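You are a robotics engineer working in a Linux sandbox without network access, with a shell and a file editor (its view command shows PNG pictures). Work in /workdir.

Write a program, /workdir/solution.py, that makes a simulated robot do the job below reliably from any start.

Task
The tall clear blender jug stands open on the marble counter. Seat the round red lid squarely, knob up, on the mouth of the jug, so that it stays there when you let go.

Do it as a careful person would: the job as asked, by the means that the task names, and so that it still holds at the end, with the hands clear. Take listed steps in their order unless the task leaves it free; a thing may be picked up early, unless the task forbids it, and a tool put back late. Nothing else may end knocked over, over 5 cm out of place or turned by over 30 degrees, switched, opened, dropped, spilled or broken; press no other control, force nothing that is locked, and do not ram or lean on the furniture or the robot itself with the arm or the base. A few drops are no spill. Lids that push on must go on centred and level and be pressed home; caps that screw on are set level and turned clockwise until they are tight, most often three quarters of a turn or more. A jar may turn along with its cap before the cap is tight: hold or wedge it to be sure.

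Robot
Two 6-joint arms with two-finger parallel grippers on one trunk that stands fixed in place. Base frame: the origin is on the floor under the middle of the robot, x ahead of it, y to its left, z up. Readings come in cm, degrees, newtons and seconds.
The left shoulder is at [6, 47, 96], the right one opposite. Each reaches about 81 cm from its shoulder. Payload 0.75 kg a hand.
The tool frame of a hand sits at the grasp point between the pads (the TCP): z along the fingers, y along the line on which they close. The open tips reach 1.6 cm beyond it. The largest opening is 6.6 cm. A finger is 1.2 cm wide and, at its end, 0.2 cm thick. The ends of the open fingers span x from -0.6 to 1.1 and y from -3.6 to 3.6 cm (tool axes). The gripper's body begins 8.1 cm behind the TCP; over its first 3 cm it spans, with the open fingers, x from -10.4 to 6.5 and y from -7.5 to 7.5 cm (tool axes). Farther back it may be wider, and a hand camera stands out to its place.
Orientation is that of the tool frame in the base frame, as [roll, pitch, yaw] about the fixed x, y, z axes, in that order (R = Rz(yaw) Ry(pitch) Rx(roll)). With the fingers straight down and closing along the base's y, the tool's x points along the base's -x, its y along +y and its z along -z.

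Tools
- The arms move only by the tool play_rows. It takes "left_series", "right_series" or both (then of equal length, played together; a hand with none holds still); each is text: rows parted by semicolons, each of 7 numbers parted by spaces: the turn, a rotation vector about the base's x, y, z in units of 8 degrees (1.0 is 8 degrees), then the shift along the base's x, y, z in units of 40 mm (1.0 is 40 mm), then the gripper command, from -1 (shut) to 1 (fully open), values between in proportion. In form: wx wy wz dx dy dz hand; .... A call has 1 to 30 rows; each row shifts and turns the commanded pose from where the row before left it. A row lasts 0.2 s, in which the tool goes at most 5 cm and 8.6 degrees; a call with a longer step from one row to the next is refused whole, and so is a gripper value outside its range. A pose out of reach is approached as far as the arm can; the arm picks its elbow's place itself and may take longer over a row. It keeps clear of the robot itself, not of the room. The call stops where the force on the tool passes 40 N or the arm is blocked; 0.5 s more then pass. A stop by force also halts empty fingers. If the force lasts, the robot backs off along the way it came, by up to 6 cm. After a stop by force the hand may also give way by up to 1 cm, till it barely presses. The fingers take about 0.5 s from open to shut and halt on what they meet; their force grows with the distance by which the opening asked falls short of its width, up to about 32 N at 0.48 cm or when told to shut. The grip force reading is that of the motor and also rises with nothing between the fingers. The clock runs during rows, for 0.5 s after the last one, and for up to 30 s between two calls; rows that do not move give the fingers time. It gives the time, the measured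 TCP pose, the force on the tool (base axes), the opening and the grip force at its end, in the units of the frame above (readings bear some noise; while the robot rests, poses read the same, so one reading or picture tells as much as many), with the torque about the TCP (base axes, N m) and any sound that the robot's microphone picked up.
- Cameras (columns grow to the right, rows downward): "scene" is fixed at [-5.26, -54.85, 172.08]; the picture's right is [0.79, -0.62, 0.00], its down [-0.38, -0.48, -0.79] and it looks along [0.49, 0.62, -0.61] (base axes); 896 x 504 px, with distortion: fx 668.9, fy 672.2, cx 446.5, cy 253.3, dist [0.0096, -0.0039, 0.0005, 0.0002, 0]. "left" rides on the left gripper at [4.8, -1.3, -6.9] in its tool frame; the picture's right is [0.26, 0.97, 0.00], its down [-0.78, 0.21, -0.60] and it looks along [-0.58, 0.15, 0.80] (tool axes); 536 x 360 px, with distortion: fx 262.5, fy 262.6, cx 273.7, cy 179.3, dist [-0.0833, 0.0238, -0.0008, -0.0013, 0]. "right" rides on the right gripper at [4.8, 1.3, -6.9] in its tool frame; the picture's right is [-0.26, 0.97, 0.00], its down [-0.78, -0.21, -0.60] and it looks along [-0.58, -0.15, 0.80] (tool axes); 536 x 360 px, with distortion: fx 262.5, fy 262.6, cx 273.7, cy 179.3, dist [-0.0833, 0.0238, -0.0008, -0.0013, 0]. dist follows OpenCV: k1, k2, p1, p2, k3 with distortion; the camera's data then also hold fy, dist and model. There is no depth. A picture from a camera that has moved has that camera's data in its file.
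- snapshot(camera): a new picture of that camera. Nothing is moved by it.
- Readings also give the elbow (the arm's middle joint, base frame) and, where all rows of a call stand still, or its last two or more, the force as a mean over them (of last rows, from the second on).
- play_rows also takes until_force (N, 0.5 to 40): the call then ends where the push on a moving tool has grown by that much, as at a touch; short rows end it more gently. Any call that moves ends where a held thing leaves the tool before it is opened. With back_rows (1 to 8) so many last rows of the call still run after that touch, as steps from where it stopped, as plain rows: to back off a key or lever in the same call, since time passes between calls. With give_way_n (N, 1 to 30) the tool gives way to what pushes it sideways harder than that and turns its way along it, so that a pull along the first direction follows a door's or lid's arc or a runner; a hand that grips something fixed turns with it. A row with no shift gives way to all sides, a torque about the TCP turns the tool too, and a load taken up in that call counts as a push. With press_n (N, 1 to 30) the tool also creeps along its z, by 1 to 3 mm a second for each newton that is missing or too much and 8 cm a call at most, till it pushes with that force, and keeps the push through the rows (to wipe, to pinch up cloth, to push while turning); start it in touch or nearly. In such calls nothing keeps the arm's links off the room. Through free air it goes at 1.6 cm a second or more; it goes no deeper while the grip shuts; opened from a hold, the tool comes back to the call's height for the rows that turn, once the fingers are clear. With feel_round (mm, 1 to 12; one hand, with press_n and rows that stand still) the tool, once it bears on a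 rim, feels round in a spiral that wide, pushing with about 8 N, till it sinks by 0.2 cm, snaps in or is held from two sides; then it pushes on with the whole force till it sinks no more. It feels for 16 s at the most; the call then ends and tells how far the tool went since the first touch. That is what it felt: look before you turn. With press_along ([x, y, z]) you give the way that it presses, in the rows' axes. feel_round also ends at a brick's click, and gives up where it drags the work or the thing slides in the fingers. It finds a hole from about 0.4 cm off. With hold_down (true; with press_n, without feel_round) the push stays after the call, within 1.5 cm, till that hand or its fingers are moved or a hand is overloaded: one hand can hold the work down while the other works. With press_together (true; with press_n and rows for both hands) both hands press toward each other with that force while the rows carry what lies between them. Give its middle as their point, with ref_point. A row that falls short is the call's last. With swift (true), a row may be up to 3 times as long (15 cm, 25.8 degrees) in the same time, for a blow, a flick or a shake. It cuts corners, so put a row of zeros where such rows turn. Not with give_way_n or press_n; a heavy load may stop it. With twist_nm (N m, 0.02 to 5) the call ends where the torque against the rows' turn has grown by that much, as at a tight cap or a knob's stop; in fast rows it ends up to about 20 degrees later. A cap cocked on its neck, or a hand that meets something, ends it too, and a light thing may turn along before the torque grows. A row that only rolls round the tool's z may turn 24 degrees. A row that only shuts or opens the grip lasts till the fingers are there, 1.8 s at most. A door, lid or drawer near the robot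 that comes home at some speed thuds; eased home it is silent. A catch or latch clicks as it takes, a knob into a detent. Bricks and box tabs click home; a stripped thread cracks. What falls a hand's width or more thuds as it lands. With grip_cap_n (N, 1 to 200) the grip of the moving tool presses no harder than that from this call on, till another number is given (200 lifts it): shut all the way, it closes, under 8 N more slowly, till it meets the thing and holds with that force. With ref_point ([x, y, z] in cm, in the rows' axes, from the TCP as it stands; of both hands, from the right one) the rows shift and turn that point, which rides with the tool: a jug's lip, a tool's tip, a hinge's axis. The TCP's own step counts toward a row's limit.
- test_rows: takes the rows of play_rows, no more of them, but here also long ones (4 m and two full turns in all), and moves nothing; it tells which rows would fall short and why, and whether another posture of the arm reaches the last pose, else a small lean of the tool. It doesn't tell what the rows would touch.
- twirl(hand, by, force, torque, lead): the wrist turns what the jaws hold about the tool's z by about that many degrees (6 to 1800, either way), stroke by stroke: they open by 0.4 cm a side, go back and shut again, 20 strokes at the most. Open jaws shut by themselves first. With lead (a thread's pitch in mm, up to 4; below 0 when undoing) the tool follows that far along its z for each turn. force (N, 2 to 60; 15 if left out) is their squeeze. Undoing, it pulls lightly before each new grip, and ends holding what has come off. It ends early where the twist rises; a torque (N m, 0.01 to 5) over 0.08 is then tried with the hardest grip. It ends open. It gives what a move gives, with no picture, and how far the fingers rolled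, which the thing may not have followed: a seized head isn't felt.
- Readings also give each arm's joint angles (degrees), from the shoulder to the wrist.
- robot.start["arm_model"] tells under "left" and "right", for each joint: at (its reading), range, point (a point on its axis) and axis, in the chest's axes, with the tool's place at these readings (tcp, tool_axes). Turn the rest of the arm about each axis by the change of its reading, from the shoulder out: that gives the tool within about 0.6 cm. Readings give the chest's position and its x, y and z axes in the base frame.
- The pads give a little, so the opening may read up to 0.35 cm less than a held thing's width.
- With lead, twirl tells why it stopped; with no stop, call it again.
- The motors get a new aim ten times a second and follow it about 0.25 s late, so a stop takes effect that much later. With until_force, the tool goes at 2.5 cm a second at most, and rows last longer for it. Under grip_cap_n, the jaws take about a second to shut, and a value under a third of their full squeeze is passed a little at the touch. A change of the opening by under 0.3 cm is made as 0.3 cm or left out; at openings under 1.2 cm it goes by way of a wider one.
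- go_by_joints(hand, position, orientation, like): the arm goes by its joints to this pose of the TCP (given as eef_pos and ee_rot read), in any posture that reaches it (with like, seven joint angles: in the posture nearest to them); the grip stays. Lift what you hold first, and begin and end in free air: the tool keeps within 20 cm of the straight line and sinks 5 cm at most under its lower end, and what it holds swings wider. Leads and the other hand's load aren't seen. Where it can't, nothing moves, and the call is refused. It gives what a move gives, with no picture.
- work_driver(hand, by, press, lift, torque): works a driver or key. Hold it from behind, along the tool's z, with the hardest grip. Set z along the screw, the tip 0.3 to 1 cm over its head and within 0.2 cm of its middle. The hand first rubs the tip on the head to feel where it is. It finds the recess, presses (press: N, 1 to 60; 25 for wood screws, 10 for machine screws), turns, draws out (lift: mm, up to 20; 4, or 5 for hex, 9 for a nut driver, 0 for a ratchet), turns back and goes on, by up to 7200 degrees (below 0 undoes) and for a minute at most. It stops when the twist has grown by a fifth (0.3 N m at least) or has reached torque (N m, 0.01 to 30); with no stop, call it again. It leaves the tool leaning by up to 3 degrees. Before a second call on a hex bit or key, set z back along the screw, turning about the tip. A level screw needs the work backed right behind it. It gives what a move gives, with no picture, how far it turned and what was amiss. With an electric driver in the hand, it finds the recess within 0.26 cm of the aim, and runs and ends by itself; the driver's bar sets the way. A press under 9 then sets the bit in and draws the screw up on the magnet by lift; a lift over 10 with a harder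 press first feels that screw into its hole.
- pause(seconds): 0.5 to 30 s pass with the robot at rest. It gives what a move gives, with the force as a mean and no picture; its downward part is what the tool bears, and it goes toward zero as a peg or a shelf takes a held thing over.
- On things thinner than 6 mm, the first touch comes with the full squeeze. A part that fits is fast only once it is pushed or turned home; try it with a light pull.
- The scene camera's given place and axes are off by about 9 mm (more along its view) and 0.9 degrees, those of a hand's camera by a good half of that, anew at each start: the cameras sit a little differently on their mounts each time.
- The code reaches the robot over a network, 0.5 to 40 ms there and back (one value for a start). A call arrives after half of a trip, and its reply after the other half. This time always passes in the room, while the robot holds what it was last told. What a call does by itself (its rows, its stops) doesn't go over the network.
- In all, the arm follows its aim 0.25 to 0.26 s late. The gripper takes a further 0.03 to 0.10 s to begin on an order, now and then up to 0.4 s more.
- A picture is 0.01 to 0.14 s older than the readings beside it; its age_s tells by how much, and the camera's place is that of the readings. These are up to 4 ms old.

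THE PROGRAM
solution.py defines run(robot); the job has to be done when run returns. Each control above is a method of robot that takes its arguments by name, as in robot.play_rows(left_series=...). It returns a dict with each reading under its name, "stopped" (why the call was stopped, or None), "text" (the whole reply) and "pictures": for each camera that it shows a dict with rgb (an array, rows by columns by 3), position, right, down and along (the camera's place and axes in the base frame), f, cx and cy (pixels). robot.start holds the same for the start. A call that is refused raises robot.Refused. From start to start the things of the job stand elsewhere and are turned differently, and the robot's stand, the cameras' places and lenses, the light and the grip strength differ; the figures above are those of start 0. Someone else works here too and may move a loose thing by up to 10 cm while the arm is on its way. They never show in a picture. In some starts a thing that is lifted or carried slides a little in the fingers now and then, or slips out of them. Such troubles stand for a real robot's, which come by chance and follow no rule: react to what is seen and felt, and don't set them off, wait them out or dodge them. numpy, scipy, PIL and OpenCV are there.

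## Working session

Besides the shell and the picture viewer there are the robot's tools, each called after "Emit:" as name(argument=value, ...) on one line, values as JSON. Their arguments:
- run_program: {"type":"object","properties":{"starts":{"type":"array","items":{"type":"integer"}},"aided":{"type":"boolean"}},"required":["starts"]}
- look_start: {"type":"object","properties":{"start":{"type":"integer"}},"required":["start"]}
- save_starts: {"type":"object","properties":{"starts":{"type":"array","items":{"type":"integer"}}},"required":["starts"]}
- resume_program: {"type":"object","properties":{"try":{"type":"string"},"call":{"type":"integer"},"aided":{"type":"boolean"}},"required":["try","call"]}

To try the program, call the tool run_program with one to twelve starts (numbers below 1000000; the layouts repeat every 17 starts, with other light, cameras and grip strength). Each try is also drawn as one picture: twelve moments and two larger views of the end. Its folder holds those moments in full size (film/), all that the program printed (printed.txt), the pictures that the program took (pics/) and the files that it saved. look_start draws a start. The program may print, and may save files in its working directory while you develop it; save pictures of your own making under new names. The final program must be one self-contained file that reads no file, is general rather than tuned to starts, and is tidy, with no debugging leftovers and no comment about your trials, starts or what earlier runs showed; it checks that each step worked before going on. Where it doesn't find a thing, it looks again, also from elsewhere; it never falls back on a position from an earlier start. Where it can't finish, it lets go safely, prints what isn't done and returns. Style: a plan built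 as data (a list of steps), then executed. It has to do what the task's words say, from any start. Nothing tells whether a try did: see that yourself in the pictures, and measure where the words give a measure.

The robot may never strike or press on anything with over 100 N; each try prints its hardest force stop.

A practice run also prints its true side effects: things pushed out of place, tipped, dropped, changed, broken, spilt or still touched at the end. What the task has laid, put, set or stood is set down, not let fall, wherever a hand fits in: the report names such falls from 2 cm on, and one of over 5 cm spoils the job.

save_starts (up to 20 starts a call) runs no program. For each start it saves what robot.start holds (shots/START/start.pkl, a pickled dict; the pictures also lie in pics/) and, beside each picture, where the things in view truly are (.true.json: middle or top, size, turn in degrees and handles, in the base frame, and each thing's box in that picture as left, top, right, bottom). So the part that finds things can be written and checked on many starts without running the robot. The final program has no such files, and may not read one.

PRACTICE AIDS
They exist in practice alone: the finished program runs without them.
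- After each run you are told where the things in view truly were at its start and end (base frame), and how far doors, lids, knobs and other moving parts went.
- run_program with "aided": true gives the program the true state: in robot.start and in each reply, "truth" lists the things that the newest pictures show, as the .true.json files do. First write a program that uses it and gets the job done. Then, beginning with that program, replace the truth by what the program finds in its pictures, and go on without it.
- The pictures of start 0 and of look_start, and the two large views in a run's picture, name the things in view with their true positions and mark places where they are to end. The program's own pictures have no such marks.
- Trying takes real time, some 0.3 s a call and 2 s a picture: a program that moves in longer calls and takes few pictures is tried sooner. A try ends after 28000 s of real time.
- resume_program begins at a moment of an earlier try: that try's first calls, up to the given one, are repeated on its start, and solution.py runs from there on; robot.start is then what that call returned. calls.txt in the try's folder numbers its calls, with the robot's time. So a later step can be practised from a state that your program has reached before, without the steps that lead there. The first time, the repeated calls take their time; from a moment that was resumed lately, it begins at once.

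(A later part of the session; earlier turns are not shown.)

View /workdir/tmp/zj.png

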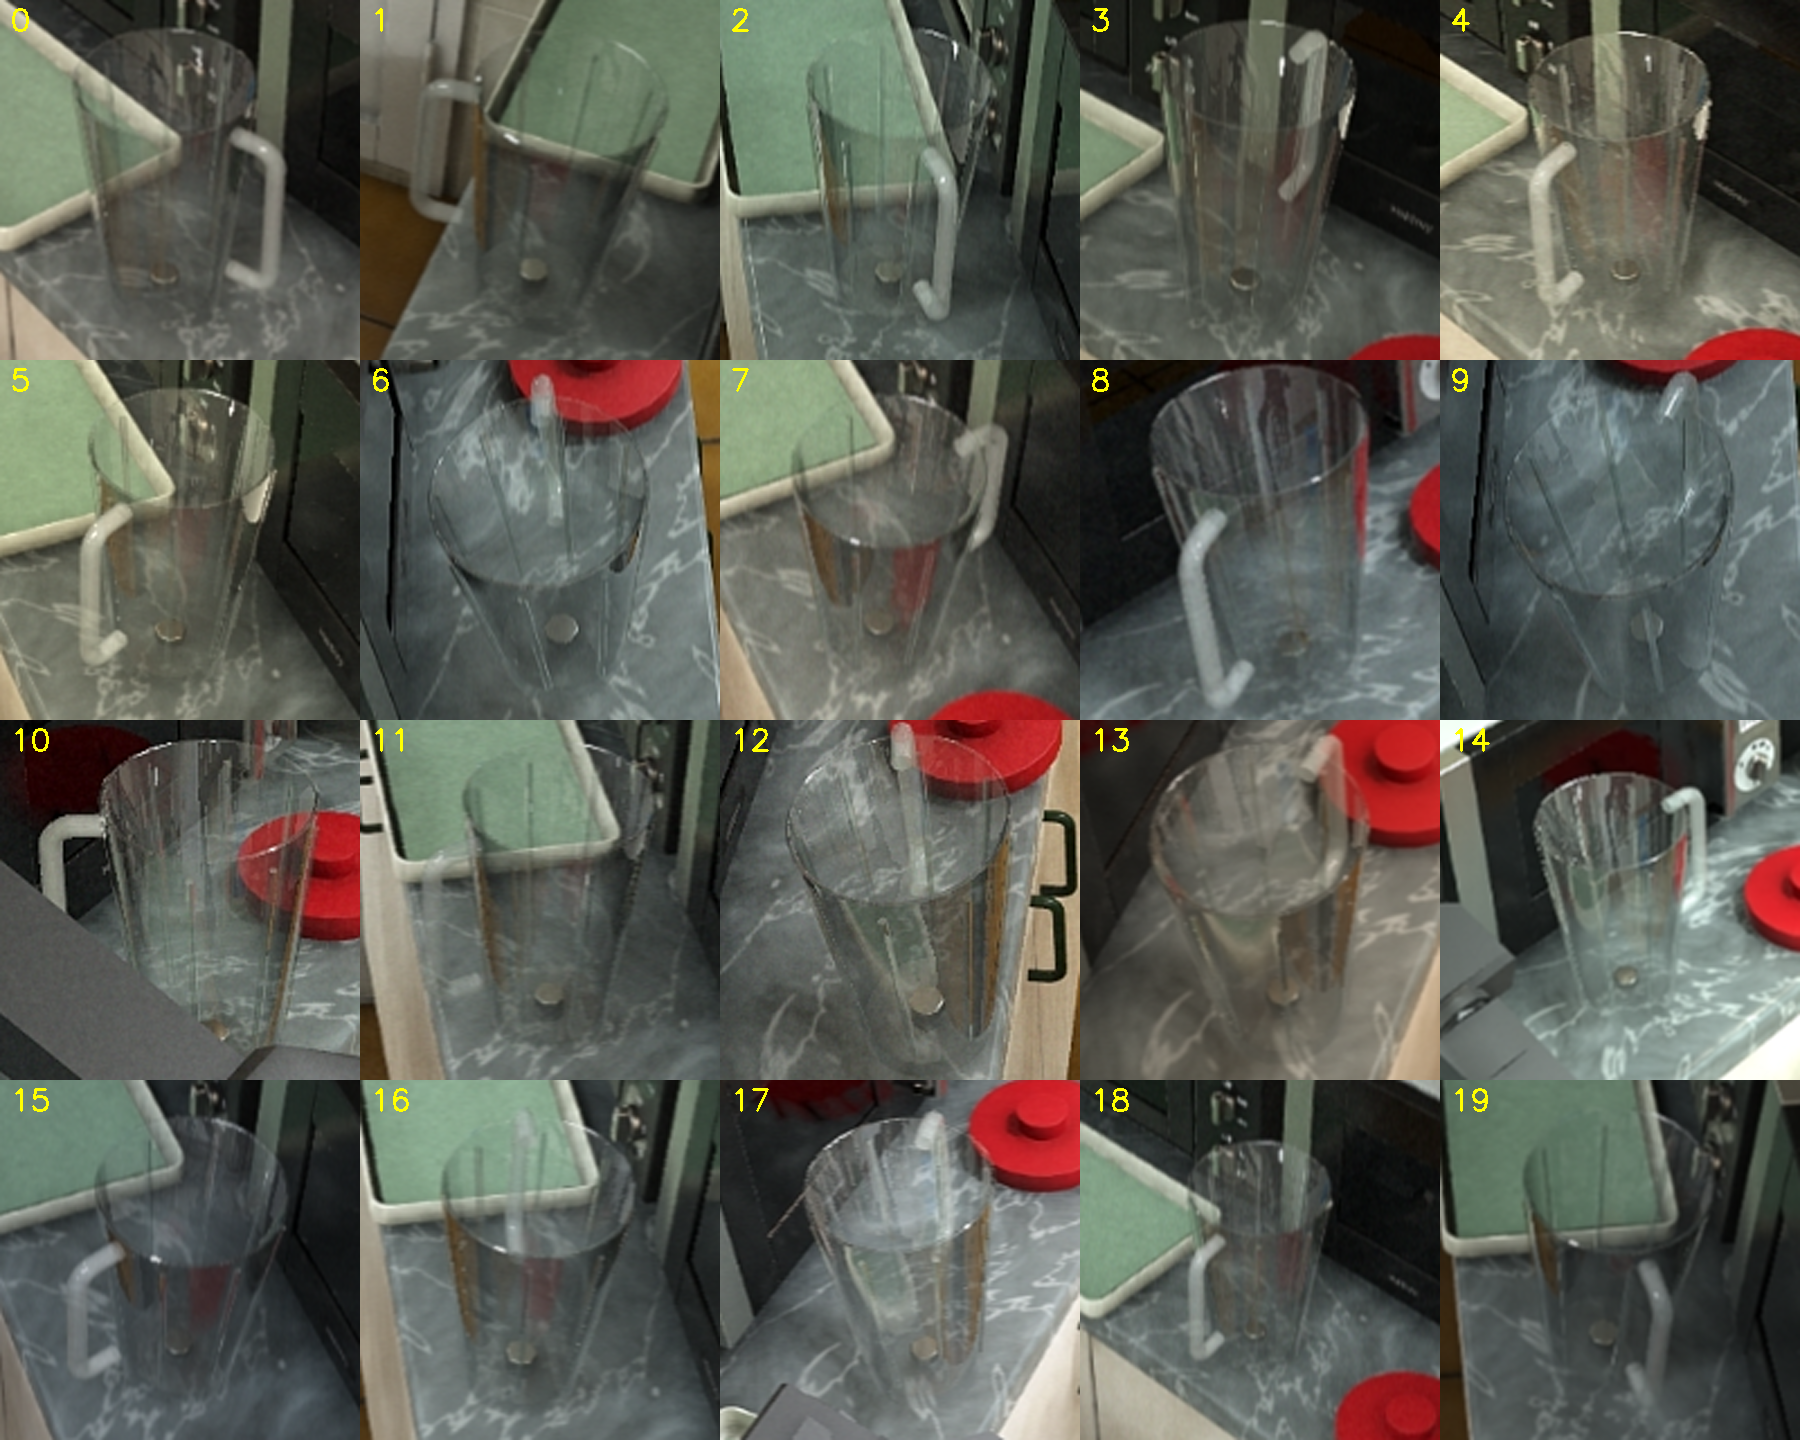

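View /workdir/tmp/zl.png

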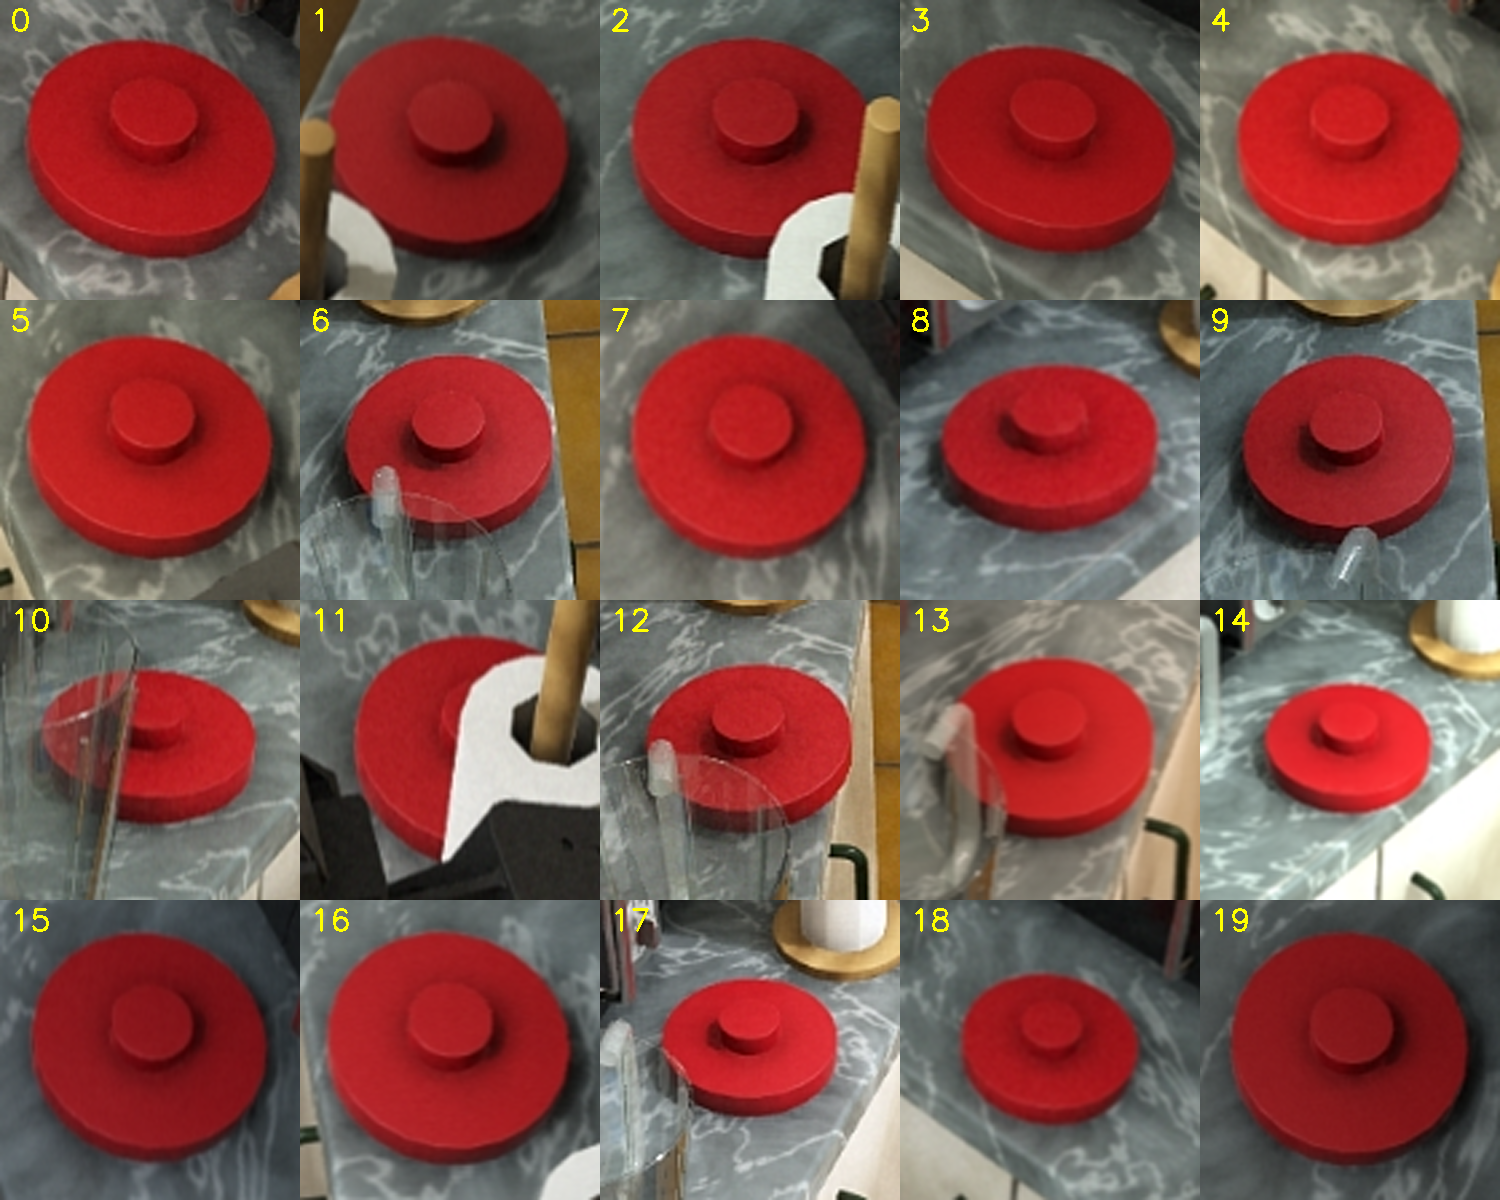

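```bash
cd /workdir; cat > tmp/reach.py <<'E'
import json,numpy as np
def need(d,z,lim=59.5):
    for th in range(0,100):
        t=np.radians(th)
        if np.hypot(d-20*np.sin(t),z-96+20*np.cos(t))<lim: return th
for s in range(17):
    t=json.load(open(f'shots/{s}/pics/000_scene.true.json'))
    d={x['name']:x for x in t['things']}
    j=d['blender jug']; y=np.radians(j['yaw']); a=np.array(j['centre'][:2])-1.95*np.array([-np.sin(y),np.cos(y)])
    l=np.array(d['blender lid']['centre'][:2]); st=np.array(d['kitchen roll stand']['centre'][:2])
    L=np.array([6,47]);R=np.array([6,-47]);n=np.linalg.norm
    print(s,'jug',a.round(1),'rel',(a-st).round(1),'lid rel',(l-st).round(1),'| jug L',round(n(a-L),1),need(n(a-L),115),'R',round(n(a-R),1),need(n(a-R),115),'| lid L',round(n(l-L),1),need(n(l-L),94),'R',round(n(l-R),1),need(n(l-R),94))
E
python3 tmp/reach.py
cat > lib0.py <<'E'
import numpy as np, pickle, cv2
from scipy.spatial.transform import Rotation as Rot
SH={'left':np.array([6,47,96.]),'right':np.array([6,-47,96.])}
def frame(az,tilt,roll=0):
    a,t=np.radians([az,tilt])
    z=np.array([np.sin(t)*np.cos(a),np.sin(t)*np.sin(a),-np.cos(t)]); y=np.array([-np.sin(a),np.cos(a),0])
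    return np.column_stack([np.cross(y,z),y,z])@Rot.from_euler('z',roll,degrees=True).as_matrix()
def pose(r,h): return np.array(r[h+'_eef_pos'],float),Rot.from_euler('xyz',r[h+'_ee_rot'],degrees=True).as_matrix()
def azim(h,p): return np.degrees(np.arctan2(p[1]-SH[h][1],p[0]-SH[h][0]))
class X:
    def __init__(s,robot):
        s.robot=robot; s.r=robot.start; s.grip={'left':1,'right':1}; s.cmd={h:pose(s.r,h) for h in SH}; s.log=[]
    def rows(s,h,p,R,step=3.5,turn=7,hold=0,frm=None):
        p0,R0=frm or s.cmd[h]
        d=np.array(p)-p0; w=Rot.from_matrix(R@R0.T).as_rotvec(degrees=True)
        n=int(max(1,np.ceil(np.linalg.norm(d)/step),np.ceil(np.linalg.norm(w)/turn)))
        return [list(w/n/8)+list(d/n/4)+[s.grip[h]]]*n+[[0]*6+[s.grip[h]]]*hold
    def play(s,h,rows,**k):
        for i in range(0,len(rows),30):
            s.r=s.robot.play_rows(**{h+'_series':';'.join(' '.join('%.5f'%v for v in r) for r in rows[i:i+30])},**k)
        return s.r
    def move(s,h,p,R,step=3.5,turn=7,hold=0,measured=False,**k):
        r=s.play(h,s.rows(h,p,R,step,turn,hold,pose(s.r,h) if measured else None),**k)
        s.cmd[h]=(np.array(p,float),R)
        q,Q=pose(r,h)
        print(h,'to',np.round(p,2),'err',(q-p).round(2),Rot.from_matrix(Q@R.T).as_rotvec(degrees=True).round(1),'F',r[h+'_wrist_force'],'J',r[h+'_joint angles'],'stop',r['stopped'],list(r.get('pictures',{})),'t',r['t'])
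        return r
    def hand(s,h,g,**k):
        s.grip[h]=g; r=s.play(h,[[0]*6+[g]]*3,**k); print(h,'grip',r[h+'_opening'],r[h+'_grasp_force'],r[h+'_eef_pos']); return r
    def snap(s,c,tag=''):
        r=s.robot.snapshot(camera=c)
        s.log.append((tag,c,r)); 
        T={t['name']:t for t in r.get('truth',[])} if isinstance(r.get('truth'),list) else r.get('truth')
        if T and isinstance(T,dict): print('snap',len(s.log)-1,tag,c,[(n,T[n].get('centre'),T[n].get('tilt'),T[n].get('foot_top_z')) for n in ('blender lid','blender jug') if n in T])
        return r
    def save(s): pickle.dump(s.log,open('log.pkl','wb'))
def truth(r):
    T=r['truth']; T=T['things'] if isinstance(T,dict) and 'things' in T else T
    T={t['name']:t for t in T}; j=T['blender jug']; y=np.radians(j['yaw'])
    return np.array(T['blender lid']['centre']),np.array(j['centre'][:2])-1.95*np.array([-np.sin(y),np.cos(y)])
E
cat > e1.py <<'E'
def run(robot):
    x=X(robot); print(str(robot.start['truth'])[:300])
    lid,jug=truth(robot.start)
    p,R=x.cmd['right']
    r=x.move('right',p+[-5,10,0],R); print(r['text']); print(r.keys())
    for i in range(2): x.move('right',p+[-5,10,0],R)
    x.move('right',p+[-5,10,0.2],R); x.move('right',p+[-5,10,0.4],R); x.move('right',p+[-5,10,0.6],R)
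    az=azim('right',lid); R=frame(az,20)
    x.move('right',[30,-25,115],R)
    r=x.snap('right'); print(r['text']); print(r.keys())
    x.move('right',[lid[0],lid[1],104],R); x.snap('right'); x.snap('scene')
    az=azim('left',jug); u=np.array([np.cos(np.radians(az)),np.sin(np.radians(az))])
    x.move('left',[*(jug-15*u),122],frame(az,15)); x.snap('left'); x.snap('scene')
    x.save()
E
cat lib0.py e1.py > solution.py
```

```text
0 jug [48.6 12. ] rel [-1.4 44. ] lid rel [ 1.  16.6] | jug L 55.1 26 R 72.8 72 | lid L 76.9 64 R 55.0 0
1 jug [49.7  4.5] rel [-0.3 41.5] lid rel [ 0.2 22.6] | jug L 61.0 39 R 67.6 56 | lid L 75.7 58 R 54.9 0
2 jug [47.4 13.6] rel [ 2.4 45.6] lid rel [ 2. 24.] | jug L 53.2 22 R 73.4 74 | lid L 68.6 34 R 56.6 0
3 jug [50.9  3. ] rel [ 0.9 40. ] lid rel [-0.5 22.6] | jug L 62.9 44 R 67.2 55 | lid L 75.2 56 R 54.4 0
4 jug [46.8  2.9] rel [ 1.8 34.9] lid rel [-0.7 18. ] | jug L 60.1 37 R 64.5 48 | lid L 72.0 44 R 50.6 0
5 jug [48.2  9.1] rel [ 3.2 41.1] lid rel [ 0.3 21.1] | jug L 56.7 29 R 70.2 63 | lid L 70.0 38 R 53.4 0
6 jug [42.4  3.5] rel [ 2.4 40.5] lid rel [-1.2 17.1] | jug L 56.7 30 R 62.2 42 | lid L 74.5 53 R 42.5 0
7 jug [45.9  8. ] rel [ 0.9 40. ] lid rel [ 3.6 24.7] | jug L 55.8 28 R 68.0 57 | lid L 69.0 35 R 58.2 5
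8 jug [50.8 10.8] rel [ 0.8 37.8] lid rel [ 0.8 18.2] | jug L 57.6 31 R 73.1 73 | lid L 71.6 43 R 58.9 7
9 jug [47.5 16.5] rel [ 2.5 43.5] lid rel [ 0.5 17. ] | jug L 51.5 17 R 75.9 87 | lid L 69.3 36 R 54.1 0
10 jug [32.9 11.2] rel [-2.1 43.2] lid rel [ 1.3 22.8] | jug L 44.8 0 R 64.1 47 | lid L 63.8 20 R 48.4 0
11 jug [45.   6.6] rel [ 0.  38.6] lid rel [ 3.9 15.6] | jug L 56.2 28 R 66.3 52 | lid L 76.6 62 R 52.7 0
12 jug [41.6  9.2] rel [-3.4 46.2] lid rel [-2.7 20. ] | jug L 51.9 18 R 66.6 53 | lid L 73.6 50 R 47.1 0
13 jug [44.5  7.1] rel [-0.5 44.1] lid rel [-1.6 22.4] | jug L 55.4 27 R 66.4 53 | lid L 72.1 44 R 49.5 0
14 jug [48.2 13.1] rel [ 3.2 40.1] lid rel [-1.9 19.5] | jug L 54.2 24 R 73.5 75 | lid L 65.9 26 R 54.2 0
15 jug [47.5  7.3] rel [ 2.5 39.3] lid rel [ 2.7 22.3] | jug L 57.5 31 R 68.4 58 | lid L 70.4 39 R 55.9 0
16 jug [45.   7.3] rel [-0.  39.3] lid rel [-0.8 21.4] | jug L 55.6 27 R 66.9 54 | lid L 69.1 35 R 52.8 0
```

Emit:
run_program(starts=[0], aided=true)

```text
start 0: the program ran to its end; ended at 12 s after 14 calls; force stops 0; side effects: none; picture: runs/002_start0/film.png
truly, at the start (base frame, cm): blender lid middle [51.0, -15.4, 92.0], turned 15.0 degrees; blender jug middle [48.8, 10.1, 100.3], turned -175.0 degrees; wine bottle cap middle [50.5, -44.5, 121.1], turned -90.0 degrees; wine bottle middle [50.5, -44.5, 106.3], turned -90.0 degrees; wine cooler middle [50.5, -44.5, 99.5], turned -90.0 degrees; kitchen roll middle [50.0, -32.0, 102.7], turned -90.0 degrees; kitchen roll stand middle [50.0, -32.0, 106.7], turned -90.0 degrees; pale green towel middle [50.3, 46.5, 90.7], its own corners [[41.8, 68.2, 90.7], [41.8, 24.8, 90.7], [58.8, 24.9, 90.7], [58.7, 68.1, 90.7]], 100% lying open; white tray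 middle [50.3, 47.5, 91.3], turned -90.0 degrees; air fryer timer middle [64.7, -44.5, 114.0], turned to 0.0 degrees (shut 0.0, open 240.0); mini oven door middle [63.3, 46.2, 106.1], turned to 0.0 degrees (shut 0.0, open 80.0); air fryer heat dial middle [64.7, -34.5, 114.0], turned to 0.0 degrees (shut 0.0, open 270.0); sandwich press switch middle [66.0, 35.0, 119.1], turned to -0.0 degrees (shut 0.0, open 20.0); mini oven heat dial middle [62.2, 25.7, 111.0], turned to 0.0 degrees (shut 0.0, open 250.0); mini oven mode dial middle [62.2, 25.7, 104.0], turned to 0.0 degrees (shut 0.0, open 120.0); mini oven timer middle [62.2, 25.7, 97.0], turned to 0.0 degrees (shut 0.0, open 240.0)
truly, at the end (base frame, cm): blender lid middle [51.0, -15.4, 92.0], turned 15.0 degrees; blender jug middle [48.8, 10.1, 100.3], turned -175.0 degrees; microwave stop key middle [62.6, -19.8, 102.5], slid to -0.0 (shut 0.0, open 0.3); microwave start key middle [62.6, -19.8, 106.5], slid to -0.0 (shut 0.0, open 0.3); microwave time dial middle [62.2, -19.8, 95.8], turned to 0.0 degrees (shut 0.0, open 300.0); kitchen roll middle [50.0, -32.0, 102.7], turned -90.0 degrees; kitchen roll stand middle [50.0, -32.0, 106.7], turned -90.0 degrees; microwave door middle [64.0, 0.9, 103.6], turned to 0.0 degrees (shut 0.0, open 92.0); air fryer heat dial middle [64.7, -34.5, 114.0], turned to 0.0 degrees (shut 0.0, open 270.0); mini oven heat dial middle [62.2, 25.7, 111.0], turned to 0.0 degrees (shut 0.0, open 250.0); wine bottle middle [50.5, -44.5, 106.3], turned -90.0 degrees; wine cooler middle [50.5, -44.5, 99.5], turned -90.0 degrees; mini oven mode dial middle [62.2, 25.7, 104.0], turned to 0.0 degrees (shut 0.0, open 120.0); microwave middle [79.5, -3.0, 103.0], turned -90.0 degrees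; sandwich press switch middle [66.0, 35.0, 119.1], turned to -0.0 degrees (shut 0.0, open 20.0); round baking tray middle [79.0, -9.0, 117.8], turned -90.0 degrees
truly, parts that move: air fryer timer turns from 0 (shut) to 240 (open) degrees: 0 at the start, 0 to 0 on the way, 0 at the end; mini oven door turns from 0 (shut) to 80 (open) degrees: 0 at the start, 0 to 0 on the way, 0 at the end; air fryer heat dial turns from 0 (shut) to 270 (open) degrees: 0 at the start, 0 to 0 on the way, 0 at the end; sandwich press switch turns from 0 (shut) to 20 (open) degrees: -0 at the start, -0 to -0 on the way, -0 at the end; mini oven heat dial turns from 0 (shut) to 250 (open) degrees: 0 at the start, 0 to 0 on the way, 0 at the end; mini oven mode dial turns from 0 (shut) to 120 (open) degrees: 0 at the start, 0 to 0 on the way, 0 at the end; mini oven timer turns from 0 (shut) to 240 (open) degrees: 0 at the start, 0 to 0 on the way, 0 at the end; microwave start key slides from 0 (shut) to 3 (open) mm: -0 at the start, -0 to -0 on the way, -0 at the end
he tool's z of: [140.0, -200.0]
chest position: [0.01, -0.02, 95.99]
chest axes: [[1.0, 0.0, 0.0], [0.0, 1.0, 0.0], [0.0, 0.0, 1.0]]
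dict_keys(['stopped', 'text', 't', 'left_eef_pos', 'left_ee_rot', 'left_wrist_force', 'left_moment', 'left_opening', 'left_grasp_force', 'left_joint angles', 'left_elbow', 'right_eef_pos', 'right_ee_rot', 'right_wrist_force', 'right_moment', 'right_opening', 'right_grasp_force', 'right_joint angles', 'right_elbow', "right joints allow a turn about the tool's z of", 'chest position', 'chest axes', 'truth', 'pictures'])
right to [ 25.06 -37.01 115.85] err [ 0.06  0.12 -0.29] [-0.4  0.   0. ] F [9.3, 4.2, 6.9] J [28.1, -23.6, 0.0, 94.8, -0.2, 109.4, 28.1] stop None [] t 2.1
right to [ 25.06 -37.01 115.85] err [ 0.05  0.12 -0.3 ] [-0.4  0.1  0. ] F [8.7, 2.9, 6.6] J [28.1, -23.6, 0.0, 94.8, -0.2, 109.4, 28.1] stop None [] t 2.8
right to [ 25.06 -37.01 116.05] err [-0.05  0.09 -0.41] [-0.5  0.3  0. ] F [-0.9, -1.9, -9.5] J [28.1, -23.6, 0.0, 94.7, -0.2, 109.8, 28.2] stop None [] t 3.6
right to [ 25.06 -37.01 116.25] err [-0.06  0.06 -0.33] [-0.4  0.1  0. ] F [-2.1, -2.2, -9.3] J [28.1, -23.6, 0.0, 94.1, -0.2, 110.2, 28.2] stop None [] t 4.3
right to [ 25.06 -37.01 116.45] err [-0.11  0.05 -0.31] [-0.3  0.   0. ] F [-4.3, -1.4, -9.3] J [28.1, -23.7, 0.0, 93.7, -0.2, 110.5, 28.2] stop None [] t 5.0
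right to [ 30 -25 115] err [-0.27 -0.16 -0.04] [-0.2  0.5 -0.4] F [-4.8, -5.9, -4.0] J [44.6, -17.6, 0.0, 93.3, -3.3, 85.1, 9.7] stop None [] t 6.8
snap 0  right [('blender lid', [51.0, -15.4, 92.0], 0, [90.0, 94.0]), ('blender jug', [48.8, 10.1, 100.3], 0, [90.0, 110.5])]
taken
dict_keys(['stopped', 'text', 'taken', 'truth', 'pictures'])
right to [ 51.  -15.4 104. ] err [-0.33  0.13 -0.5 ] [-0.2  0.2 -0. ] F [-16.3, -11.6, -7.5] J [35.5, 25.1, 0.0, 61.7, -0.2, 73.6, 0.4] stop None [] t 8.9
snap 1  right [('blender lid', [51.0, -15.4, 92.0], 0, [90.0, 94.0]), ('blender jug', [48.8, 10.1, 100.3], 0, [90.0, 110.5])]
snap 2  scene [('blender lid', [51.0, -15.4, 92.0], 0, [90.0, 94.0]), ('blender jug', [48.8, 10.1, 100.3], 0, [90.0, 110.5])]
left to [ 37.03  21.55 122.  ] err [ 0.06  0.15 -0.25] [-0.1  0.1  0.4] F [-11.3, 11.0, -16.6] J [39.1, 6.9, 0.0, 50.9, 0.1, 107.2, 0.1] stop None [] t 11.5
snap 3  left [('blender lid', [51.0, -15.4, 92.0], 0, [90.0, 94.0]), ('blender jug', [48.8, 10.1, 100.3], 0, [90.0, 110.5])]
snap 4  scene [('blender lid', [51.0, -15.4, 92.0], 0, [90.0, 94.0]), ('blender jug', [48.8, 10.1, 100.3], 0, [90.0, 110.5])]
```

```bash
cd /workdir; ls -R runs/002_start0 | head -40; head -c 2200 runs/002_start0/printed.txt; cat runs/002_start0/calls.txt | cut -c1-150; cat > tmp/mont.py <<'E'
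import sys,glob,cv2,numpy as np
def mont(files,out,cols=3,W=600,H=400):
    ims=[]
    for f in files:
        im=cv2.imread(f) if isinstance(f,str) else f
        s=min(W/im.shape[1],H/im.shape[0]); im=cv2.resize(im,None,fx=s,fy=s,interpolation=cv2.INTER_AREA if s<1 else cv2.INTER_CUBIC)
        c=np.zeros((H,W,3),np.uint8); c[:im.shape[0],:im.shape[1]]=im[:H,:W]
        if isinstance(f,str): cv2.putText(c,f.split('/')[-1][:-4],(5,18),0,.55,(0,255,255),1)
        ims.append(c)
    while len(ims)%cols: ims.append(np.zeros((H,W,3),np.uint8))
    cv2.imwrite(out,np.vstack([np.hstack(ims[i:i+cols]) for i in range(0,len(ims),cols)]))
if __name__=='__main__':
    mont(sys.argv[4:],sys.argv[1],int(sys.argv[2]),int(sys.argv[3]),int(sys.argv[3])*2//3)
E
python3 tmp/mont.py tmp/m.png 2 804 $(ls runs/002_start0/pics/*.png | grep -v 000_)
```

```text
runs/002_start0:
calls.txt
film
film.png
log.pkl
pics
printed.txt
solution.py

runs/002_start0/film:
00_0s.png
01_0s.png
02_5s.png
03_5s.png
04_5s.png
05_9s.png
06_9s.png
07_12s.png
08_12s.png
09_12s.png
10_12s.png
11_12s.png

runs/002_start0/pics:
000_left.json
000_left.png
000_right.json
000_right.png
000_scene.json
000_scene.png
009_right.json
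009_right.png
011_right.json
011_right.png
012_scene.json
012_scene.png
014_left.json
014_left.png
015_scene.json
015_scene.png
[{'name': 'blender lid', 'centre': [51.0, -15.4, 92.0], 'size': [13.8, 13.8, 4.0], 'yaw': 15.0, 'tilt': 0, 'foot_top_z': [90.0, 94.0]}, {'name': 'blender jug', 'centre': [48.8, 10.1, 100.3], 'size': [13.2, 17.1, 20.5], 'yaw': -175.0, 'tilt': 0, 'foot_top_z': [90.0, 110.5]}, {'name': 'wine bottle cap
right to [ 25.06 -37.01 115.85] err [ 0.17  0.04 -0.25] [-0.4  0.  -0.2] F [9.4, 4.0, 7.4] J [27.8, -23.5, 0.0, 94.7, -0.2, 109.4, 28.0] stop None [] t 1.4
t: 1.4
left_eef_pos: [30.01, 47.01, 115.84]
left_ee_rot: [180.0, -0.4, -180.0]
left_wrist_force: [-0.4, -0.7, 1.7]
left_moment: [-0.08, 0.04, 0.01]
left_opening: 6.59
left_grasp_force: 0.0
left_joint angles: [0.0, -19.3, 0.0, 90.8, 0.0, 108.9, 0.0]
left_elbow: [1.71, 46.98, 126.29]
right_eef_pos: [25.23, -36.97, 115.6]
right_ee_rot: [-179.5, -0.3, 179.6]
right_wrist_force: [9.4, 4.0, 7.4]
right_moment: [0.03, -0.31, 0.0]
right_opening: 6.59
right_grasp_force: 0.1
right_joint angles: [27.8, -23.5, 0.0, 94.7, -0.2, 109.4, 28.0]
right_elbow: [0.18, -50.0, 125.89]
right joints allow a turn about the tool's z of: [140.0, -200.0]
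chest position: [0.01, -0.02, 95.99]
chest axes: [[1.0, 0.0, 0.0], [0.0, 1.0, 0.0], [0.0, 0.0, 1.0]]
dict_keys(['stopped', 'text', 't', 'left_eef_pos', 'left_ee_rot', 'left_wrist_force', 'left_moment', 'left_opening', 'left_grasp_force', 'left_joint angles', 'left_elbow', 'right_eef_pos', 'right_ee_rot', 'right_wrist_force', 'right_moment', 'right_opening', 'right_grasp_force', 'right_joint angles', 'right_elbow', "right joints allow a turn about the tool's z of", 'chest position', 'chest axes', 'truth', 'pictures'])
right to [ 25.06 -37.01 115.85] err [ 0.06  0.12 -0.29] [-0.4  0.   0. ] F [9.3, 4.2, 6.9] J [28.1, -23.6, 0.0, 94.8, -0.2, 109.4, 28.1] stop None [] t 2.1
right to [ 25.06 -37.01 115.85] err [ 0.05  0.12 -0.3 ] [-0.4  0.1  0. ] F [8.7, 2.9, 6.6] J [28.1, -23.6, 0.0, 94.8, -0.2, 109.4, 28.1] stop None [] t 2.8
right to [ 25.06 -37.01 116.05] err [-0.05  0.09 -0.41] [-0.5  0.3  0. ] F [-0.9, -1.9, -9.5] J [28.1, -23.6, 0.0, 94.7, -0.2, 109.8, 28.2] stop None [] t 3.6
right to [ 25.06 -37.01 116.25] err [-0.06  0.06 -0.33] [-0.4  0.1  0. ] F [-2.1, -2.2, -9.3] J [28.1, -23.6, 0.0, 941 1.4 s play_rows
2 2.1 s play_rows
3 2.8 s play_rows
4 3.6 s play_rows
5 4.3 s play_rows
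6 5.0 s play_rows
7 6.8 s play_rows
8 6.8 s snapshot
9 8.9 s play_rows
10 8.9 s snapshot
11 9.0 s snapshot
12 11.5 s play_rows
13 11.6 s snapshot
14 11.6 s snapshot
```

View /workdir/tmp/m.png

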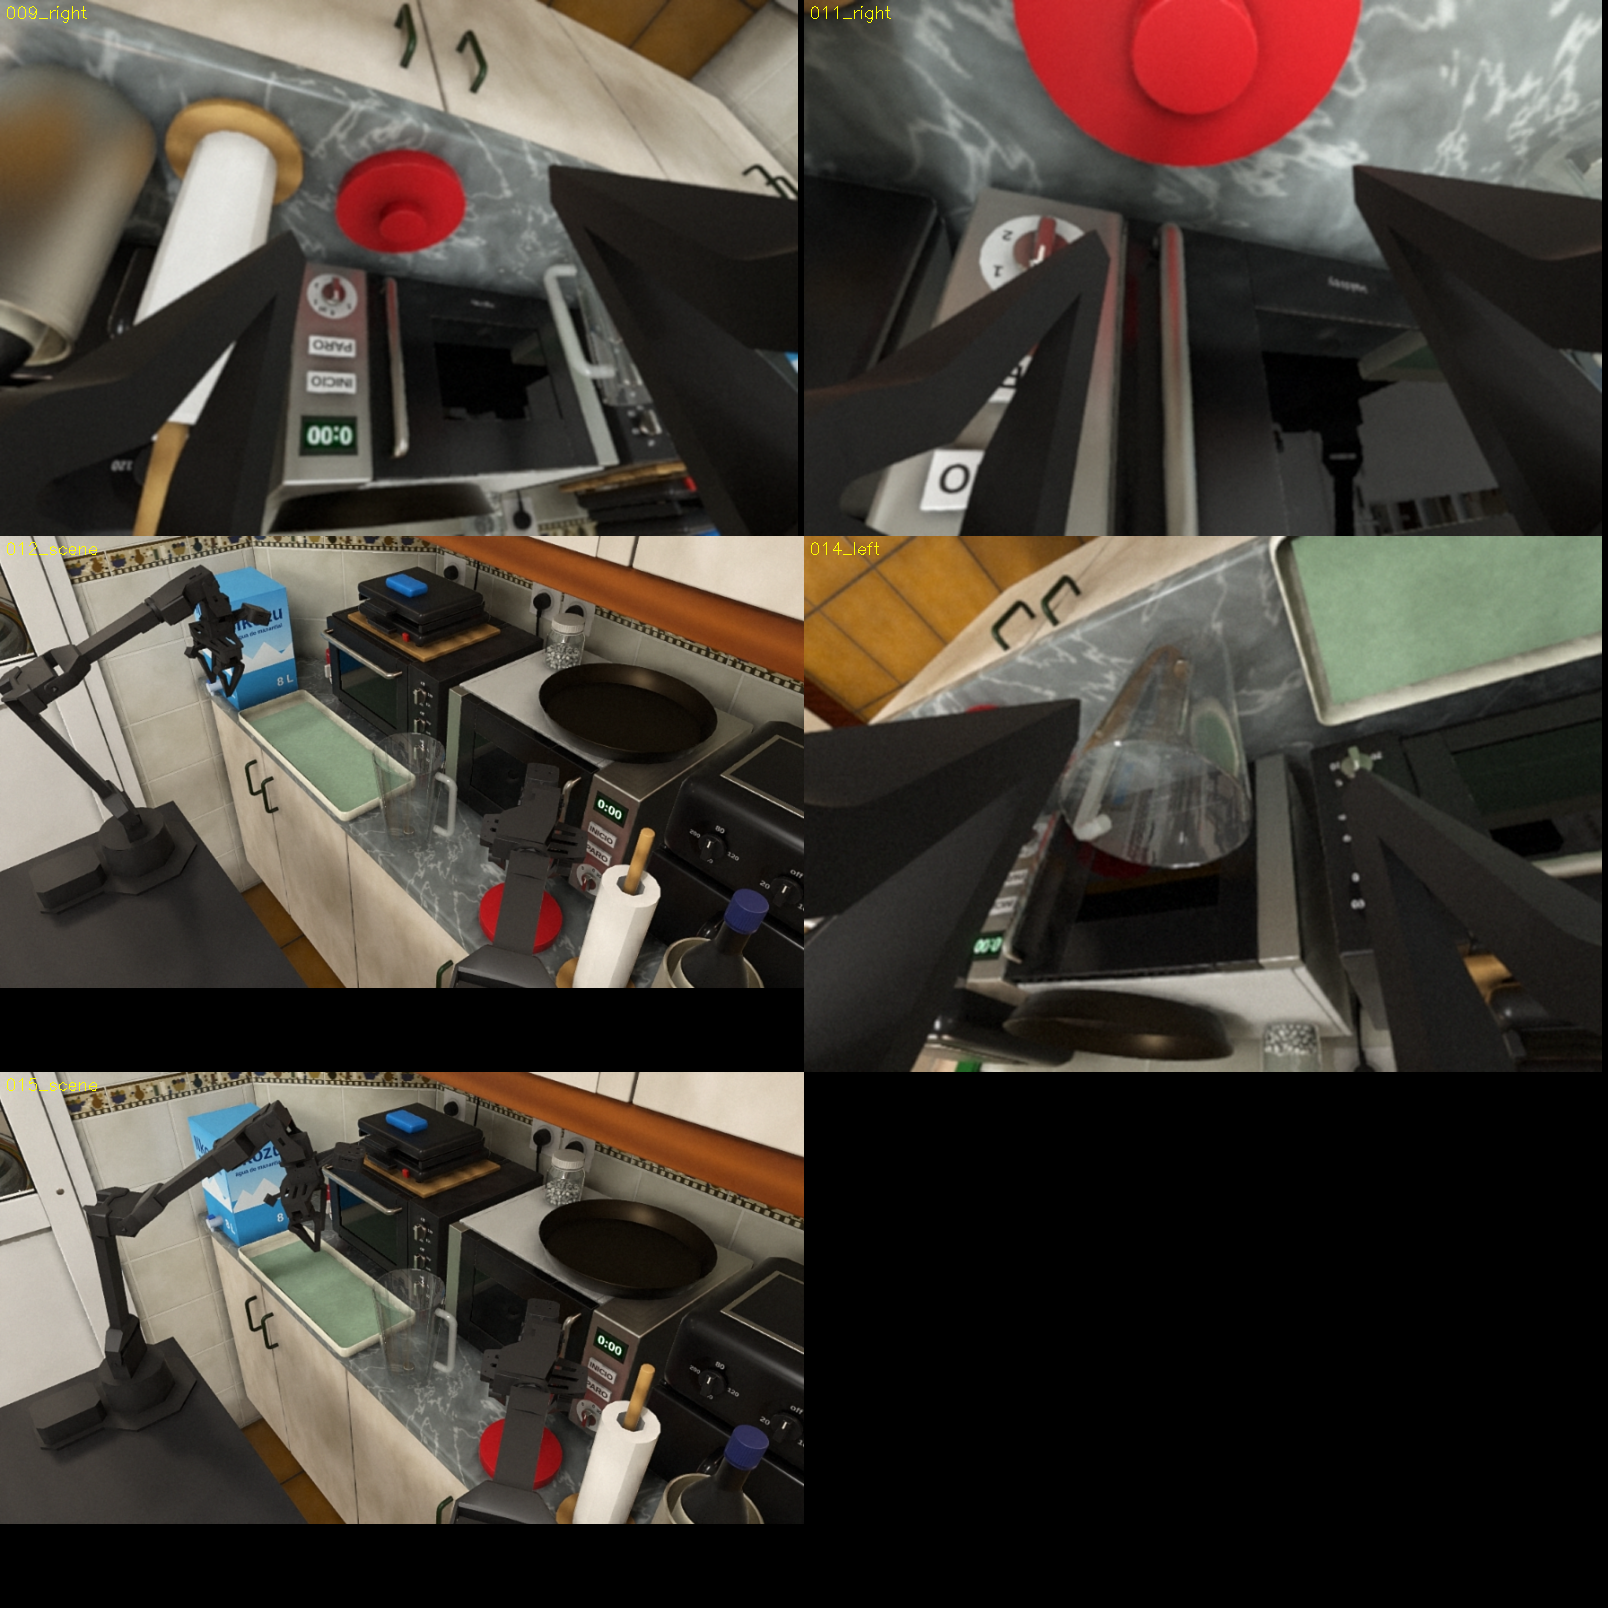

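```bash
cd /workdir; cat > tmp/geo.py <<'E'
import numpy as np,cv2,pickle,json
def camR(c): return np.array([c['right'],c['down'],c['along']],float)
def proj(c,P):
    q=(np.asarray(P,float)-c['position'])@camR(c).T
    x=q[...,0]/q[...,2];y=q[...,1]/q[...,2];k1,k2,p1,p2,k3=c['dist'];r=x*x+y*y;g=1+r*(k1+r*(k2+r*k3))
    return np.stack([c['f']*(x*g+2*p1*x*y+p2*(r+2*x*x))+c['cx'],c['fy']*(y*g+p1*(r+2*y*y)+2*p2*x*y)+c['cy']],-1)
def ray(c,uv):
    K=np.array([[c['f'],0,c['cx']],[0,c['fy'],c['cy']],[0,0,1]])
    n=cv2.undistortPoints(np.asarray(uv,float).reshape(-1,1,2),K,np.array(c['dist'],float)).reshape(-1,2)
    return np.c_[n,np.ones(len(n))]@camR(c)
def onz(c,uv,z):
    d=ray(c,uv); return c['position']+d*((z-c['position'][2])/d[:,2])[:,None]
def circ(c,r,n=90):
    a=np.linspace(0,2*np.pi,n); return np.array(c)+r*np.c_[np.cos(a),np.sin(a),0*a]
def draw(im,c,P,col=(0,255,0),s=1):
    for p in proj(c,P): cv2.circle(im,tuple(int(round(v*16)) for v in (p+.5)*s-.5),12,col,-1,cv2.LINE_AA,4)
def jugaxis(j):
    y=np.radians(j['yaw']); return np.array(j['centre'][:2])-1.95*np.array([-np.sin(y),np.cos(y)])
E
cat > e1.py <<'E'
def run(robot):
    x=X(robot)
    lid,jug=truth(robot.start)
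    az=azim('right',lid); R=frame(az,25)
    x.move('right',[30,-25,115],R)
    for z in (104,98,):
        x.move('right',[lid[0],lid[1],z],R); x.snap('right')
    x.move('right',[lid[0]+.2,lid[1],94],R,step=1.5); x.snap('right')
    x.move('right',[lid[0]+.2,lid[1],92.5],R,step=.5,until_force=8); x.snap('right')
    p,_=pose(x.r,'right')
    x.move('right',p+[0,0,.4],R,measured=True); x.snap('right')
    x.hand('right',-1); x.snap('right')
    x.move('right',[lid[0],lid[1],100],R); x.snap('right')
    x.move('right',[28,-15,112],R); x.snap('right')
    x.move('right',[25,-5,120],frame(80,100)); x.snap('right'); x.snap('scene')
    x.move('left',[24,22,116],frame(-90,35)); x.snap('left')
    x.move('left',[24,14,112],frame(-90,55)); x.snap('left'); x.snap('scene')
    x.move('left',[24,22,116],frame(-90,35))
    x.move('right',[20,-8,112],frame(70,25)); x.snap('left')
    x.move('right',[8,-4,95],frame(85,25)); x.snap('left'); x.snap('scene')
    r=x.move('right',[8,-4,84],frame(85,25),step=1,until_force=8);  x.snap('left'); x.snap('scene'); print(r['text'])
    x.hand('right',1); p,R=pose(x.r,'right')
    x.move('right',p+[0,-3,10],R,measured=True); x.snap('scene')
    x.save()
E
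cat lib0.py e1.py > solution.py
```

```text
(no output)
```

Emit:
run_program(starts=[2], aided=true)

```text
start 2: the program ran to its end; ended at 34 s after 37 calls; force stops 0; side effects: none; picture: runs/003_start2/film.png
truly, at the start (base frame, cm): blender lid middle [47.0, -8.0, 92.0], turned -102.0 degrees; blender jug middle [47.4, 11.6, 100.3], turned -180.0 degrees; wine bottle middle [45.5, -44.5, 106.3], turned -90.0 degrees; wine cooler middle [45.5, -44.5, 99.5], turned -90.0 degrees; kitchen roll middle [45.0, -32.0, 102.7], turned -90.0 degrees; kitchen roll stand middle [45.0, -32.0, 106.7], turned -90.0 degrees; pale green towel middle [45.3, 46.5, 90.7], its own corners [[36.8, 68.2, 90.7], [36.8, 24.8, 90.7], [53.8, 24.9, 90.7], [53.7, 68.1, 90.7]], 100% lying open; white tray middle [45.3, 47.5, 91.3], turned -90.0 degrees; mini oven door middle [58.3, 46.2, 106.1], turned to 0.0 degrees (shut 0.0, open 80.0); air fryer heat dial middle [59.7, -34.5, 114.0], turned to 0.0 degrees (shut 0.0, open 270.0); sandwich press switch middle [61.0, 35.0, 119.1], turned to -0.0 degrees (shut 0.0, open 20.0); mini oven heat dial middle [57.2, 25.7, 111.0], turned to 0.0 degrees (shut 0.0, open 250.0); mini oven mode dial middle [57.2, 25.7, 104.0], turned to 0.0 degrees (shut 0.0, open 120.0); mini oven timer middle [57.2, 25.7, 97.0], turned to 0.0 degrees (shut 0.0, open 240.0); microwave start key middle [57.6, -19.8, 106.5], slid to -0.0 (shut 0.0, open 0.3); microwave stop key middle [57.6, -19.8, 102.5], slid to -0.0 (shut 0.0, open 0.3)
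truly, at the end (base frame, cm): blender lid middle [48.6, -13.2, 92.0], turned -100.0 degrees; blender jug middle [47.4, 11.6, 100.3], turned -180.0 degrees; mini oven heat dial middle [57.2, 25.7, 111.0], turned to 0.0 degrees (shut 0.0, open 250.0); mini oven mode dial middle [57.2, 25.7, 104.0], turned to 0.0 degrees (shut 0.0, open 120.0); mini oven timer middle [57.2, 25.7, 97.0], turned to 0.0 degrees (shut 0.0, open 240.0); sandwich press switch middle [61.0, 35.0, 119.1], turned to -0.0 degrees (shut 0.0, open 20.0); pale green towel middle [45.3, 46.5, 90.7], its own corners [[36.8, 68.2, 90.7], [36.8, 24.8, 90.7], [53.8, 24.9, 90.7], [53.7, 68.1, 90.7]], 100% lying open; white tray middle [45.3, 47.5, 91.3], turned -90.0 degrees; microwave door middle [59.0, 0.9, 103.6], turned to 0.0 degrees (shut 0.0, open 92.0); mini oven door middle [58.3, 46.2, 106.1], turned to 0.0 degrees (shut 0.0, open 80.0); kitchen roll stand middle [45.0, -32.0, 106.7], turned -90.0 degrees
truly, parts that move: mini oven door turns from 0 (shut) to 80 (open) degrees: 0 at the start, 0 to 0 on the way, 0 at the end; air fryer heat dial turns from 0 (shut) to 270 (open) degrees: 0 at the start, 0 to 0 on the way, 0 at the end; sandwich press switch turns from 0 (shut) to 20 (open) degrees: -0 at the start, -0 to -0 on the way, -0 at the end; mini oven heat dial turns from 0 (shut) to 250 (open) degrees: 0 at the start, 0 to 0 on the way, 0 at the end; mini oven mode dial turns from 0 (shut) to 120 (open) degrees: 0 at the start, 0 to 0 on the way, 0 at the end; mini oven timer turns from 0 (shut) to 240 (open) degrees: 0 at the start, 0 to 0 on the way, 0 at the end; microwave start key slides from 0 (shut) to 3 (open) mm: -0 at the start, -0 to -0 on the way, -0 at the end; microwave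 stop key slides from 0 (shut) to 3 (open) mm: -0 at the start, -0 to -0 on the way, -0 at the end
r lid', [48.6, -13.2, 92.0], 0, [90.0, 94.0]), ('blender jug', [47.4, 11.6, 100.3], 0, [90.0, 110.5])]
snap 12  scene [('blender lid', [48.6, -13.2, 92.0], 0, [90.0, 94.0]), ('blender jug', [47.4, 11.6, 100.3], 0, [90.0, 110.5])]
left to [ 24  22 116] err [-0.14 -0.36 -0.91] [ 0.2  1.4 -0.1] F [0.4, -2.3, -7.3] J [37.3, -23.4, 0.0, 102.7, 28.2, 80.2, -52.1] stop None [] t 21.5
right to [ 20  -8 112] err [ 0.16 -0.11  0.88] [ 0.8 -0.1 -0.3] F [-4.4, -13.4, -11.7] J [70.0, -5.5, 0.0, 87.0, 0.1, 72.7, 0.3] stop None [] t 24.2
snap 13  left [('blender lid', [48.6, -13.2, 92.0], 0, [90.0, 94.0]), ('blender jug', [47.4, 11.6, 100.3], 0, [90.0, 110.5])]
right to [ 8 -4 95] err [ 0.33 -0.43  1.39] [ 0.9  0.2 -0.7] F [0.4, 2.7, 8.4] J [87.4, 0.5, 0.0, 112.2, -1.7, 41.5, 4.2] stop None [] t 26.2
snap 14  left [('blender lid', [48.6, -13.2, 92.0], 0, [90.0, 94.0]), ('blender jug', [47.4, 11.6, 100.3], 0, [90.0, 110.5])]
snap 15  scene [('blender lid', [48.6, -13.2, 92.0], 0, [90.0, 94.0]), ('blender jug', [47.4, 11.6, 100.3], 0, [90.0, 110.5])]
right to [ 8 -4 84] err [ 0.21 -0.19  1.61] [ 1.1  0.1 -0.4] F [1.2, 3.5, 6.6] J [87.6, 12.3, 0.0, 120.8, -3.2, 20.9, 5.8] stop None [] t 31.0
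snap 16  left [('blender lid', [48.6, -13.2, 92.0], 0, [90.0, 94.0]), ('blender jug', [47.4, 11.6, 100.3], 0, [90.0, 110.5])]
snap 17  scene [('blender lid', [48.6, -13.2, 92.0], 0, [90.0, 94.0]), ('blender jug', [47.4, 11.6, 100.3], 0, [90.0, 110.5])]
t: 31.0
left_eef_pos: [23.9, 21.81, 115.44]
left_ee_rot: [-178.7, 34.8, 90.7]
left_wrist_force: [2.9, -3.2, -3.1]
left_moment: [-0.21, -0.06, 0.05]
left_opening: 6.59
left_grasp_force: 0.1
left_joint angles: [37.2, -23.6, 0.0, 102.1, 28.0, 80.7, -52.0]
left_elbow: [0.82, 51.0, 125.9]
right_eef_pos: [8.21, -4.19, 85.61]
right_ee_rot: [179.8, 26.1, -95.5]
right_wrist_force: [1.2, 3.5, 6.6]
right_moment: [-0.42, 0.08, -0.06]
right_opening: 0.0
right_grasp_force: 25.6
right_joint angles: [87.6, 12.3, 0.0, 120.8, -3.2, 20.9, 5.8]
right_elbow: [6.48, -34.79, 124.12]
right joints allow a turn about the tool's z of: [170.0, -180.0]
chest position: [-0.0, -0.0, 96.0]
chest axes: [[1.0, 0.0, 0.0], [0.0, 1.0, 0.0], [0.0, 0.0, 1.0]]
right grip 6.56 0.0 [8.19, -4.25, 85.43]
right to [ 8.19 -7.25 95.43] err [-0.02  0.   -1.62] [-2.3  0.   0. ] F [-0.7, -0.6, -9.8] J [87.5, -1.3, 0.0, 119.2, -1.9, 38.6, 4.2] stop None [] t 33.7
snap 18  scene [('blender lid', [48.6, -13.2, 92.0], 0, [90.0, 94.0]), ('blender jug', [47.4, 11.6, 100.3], 0, [90.0, 110.5])]
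```

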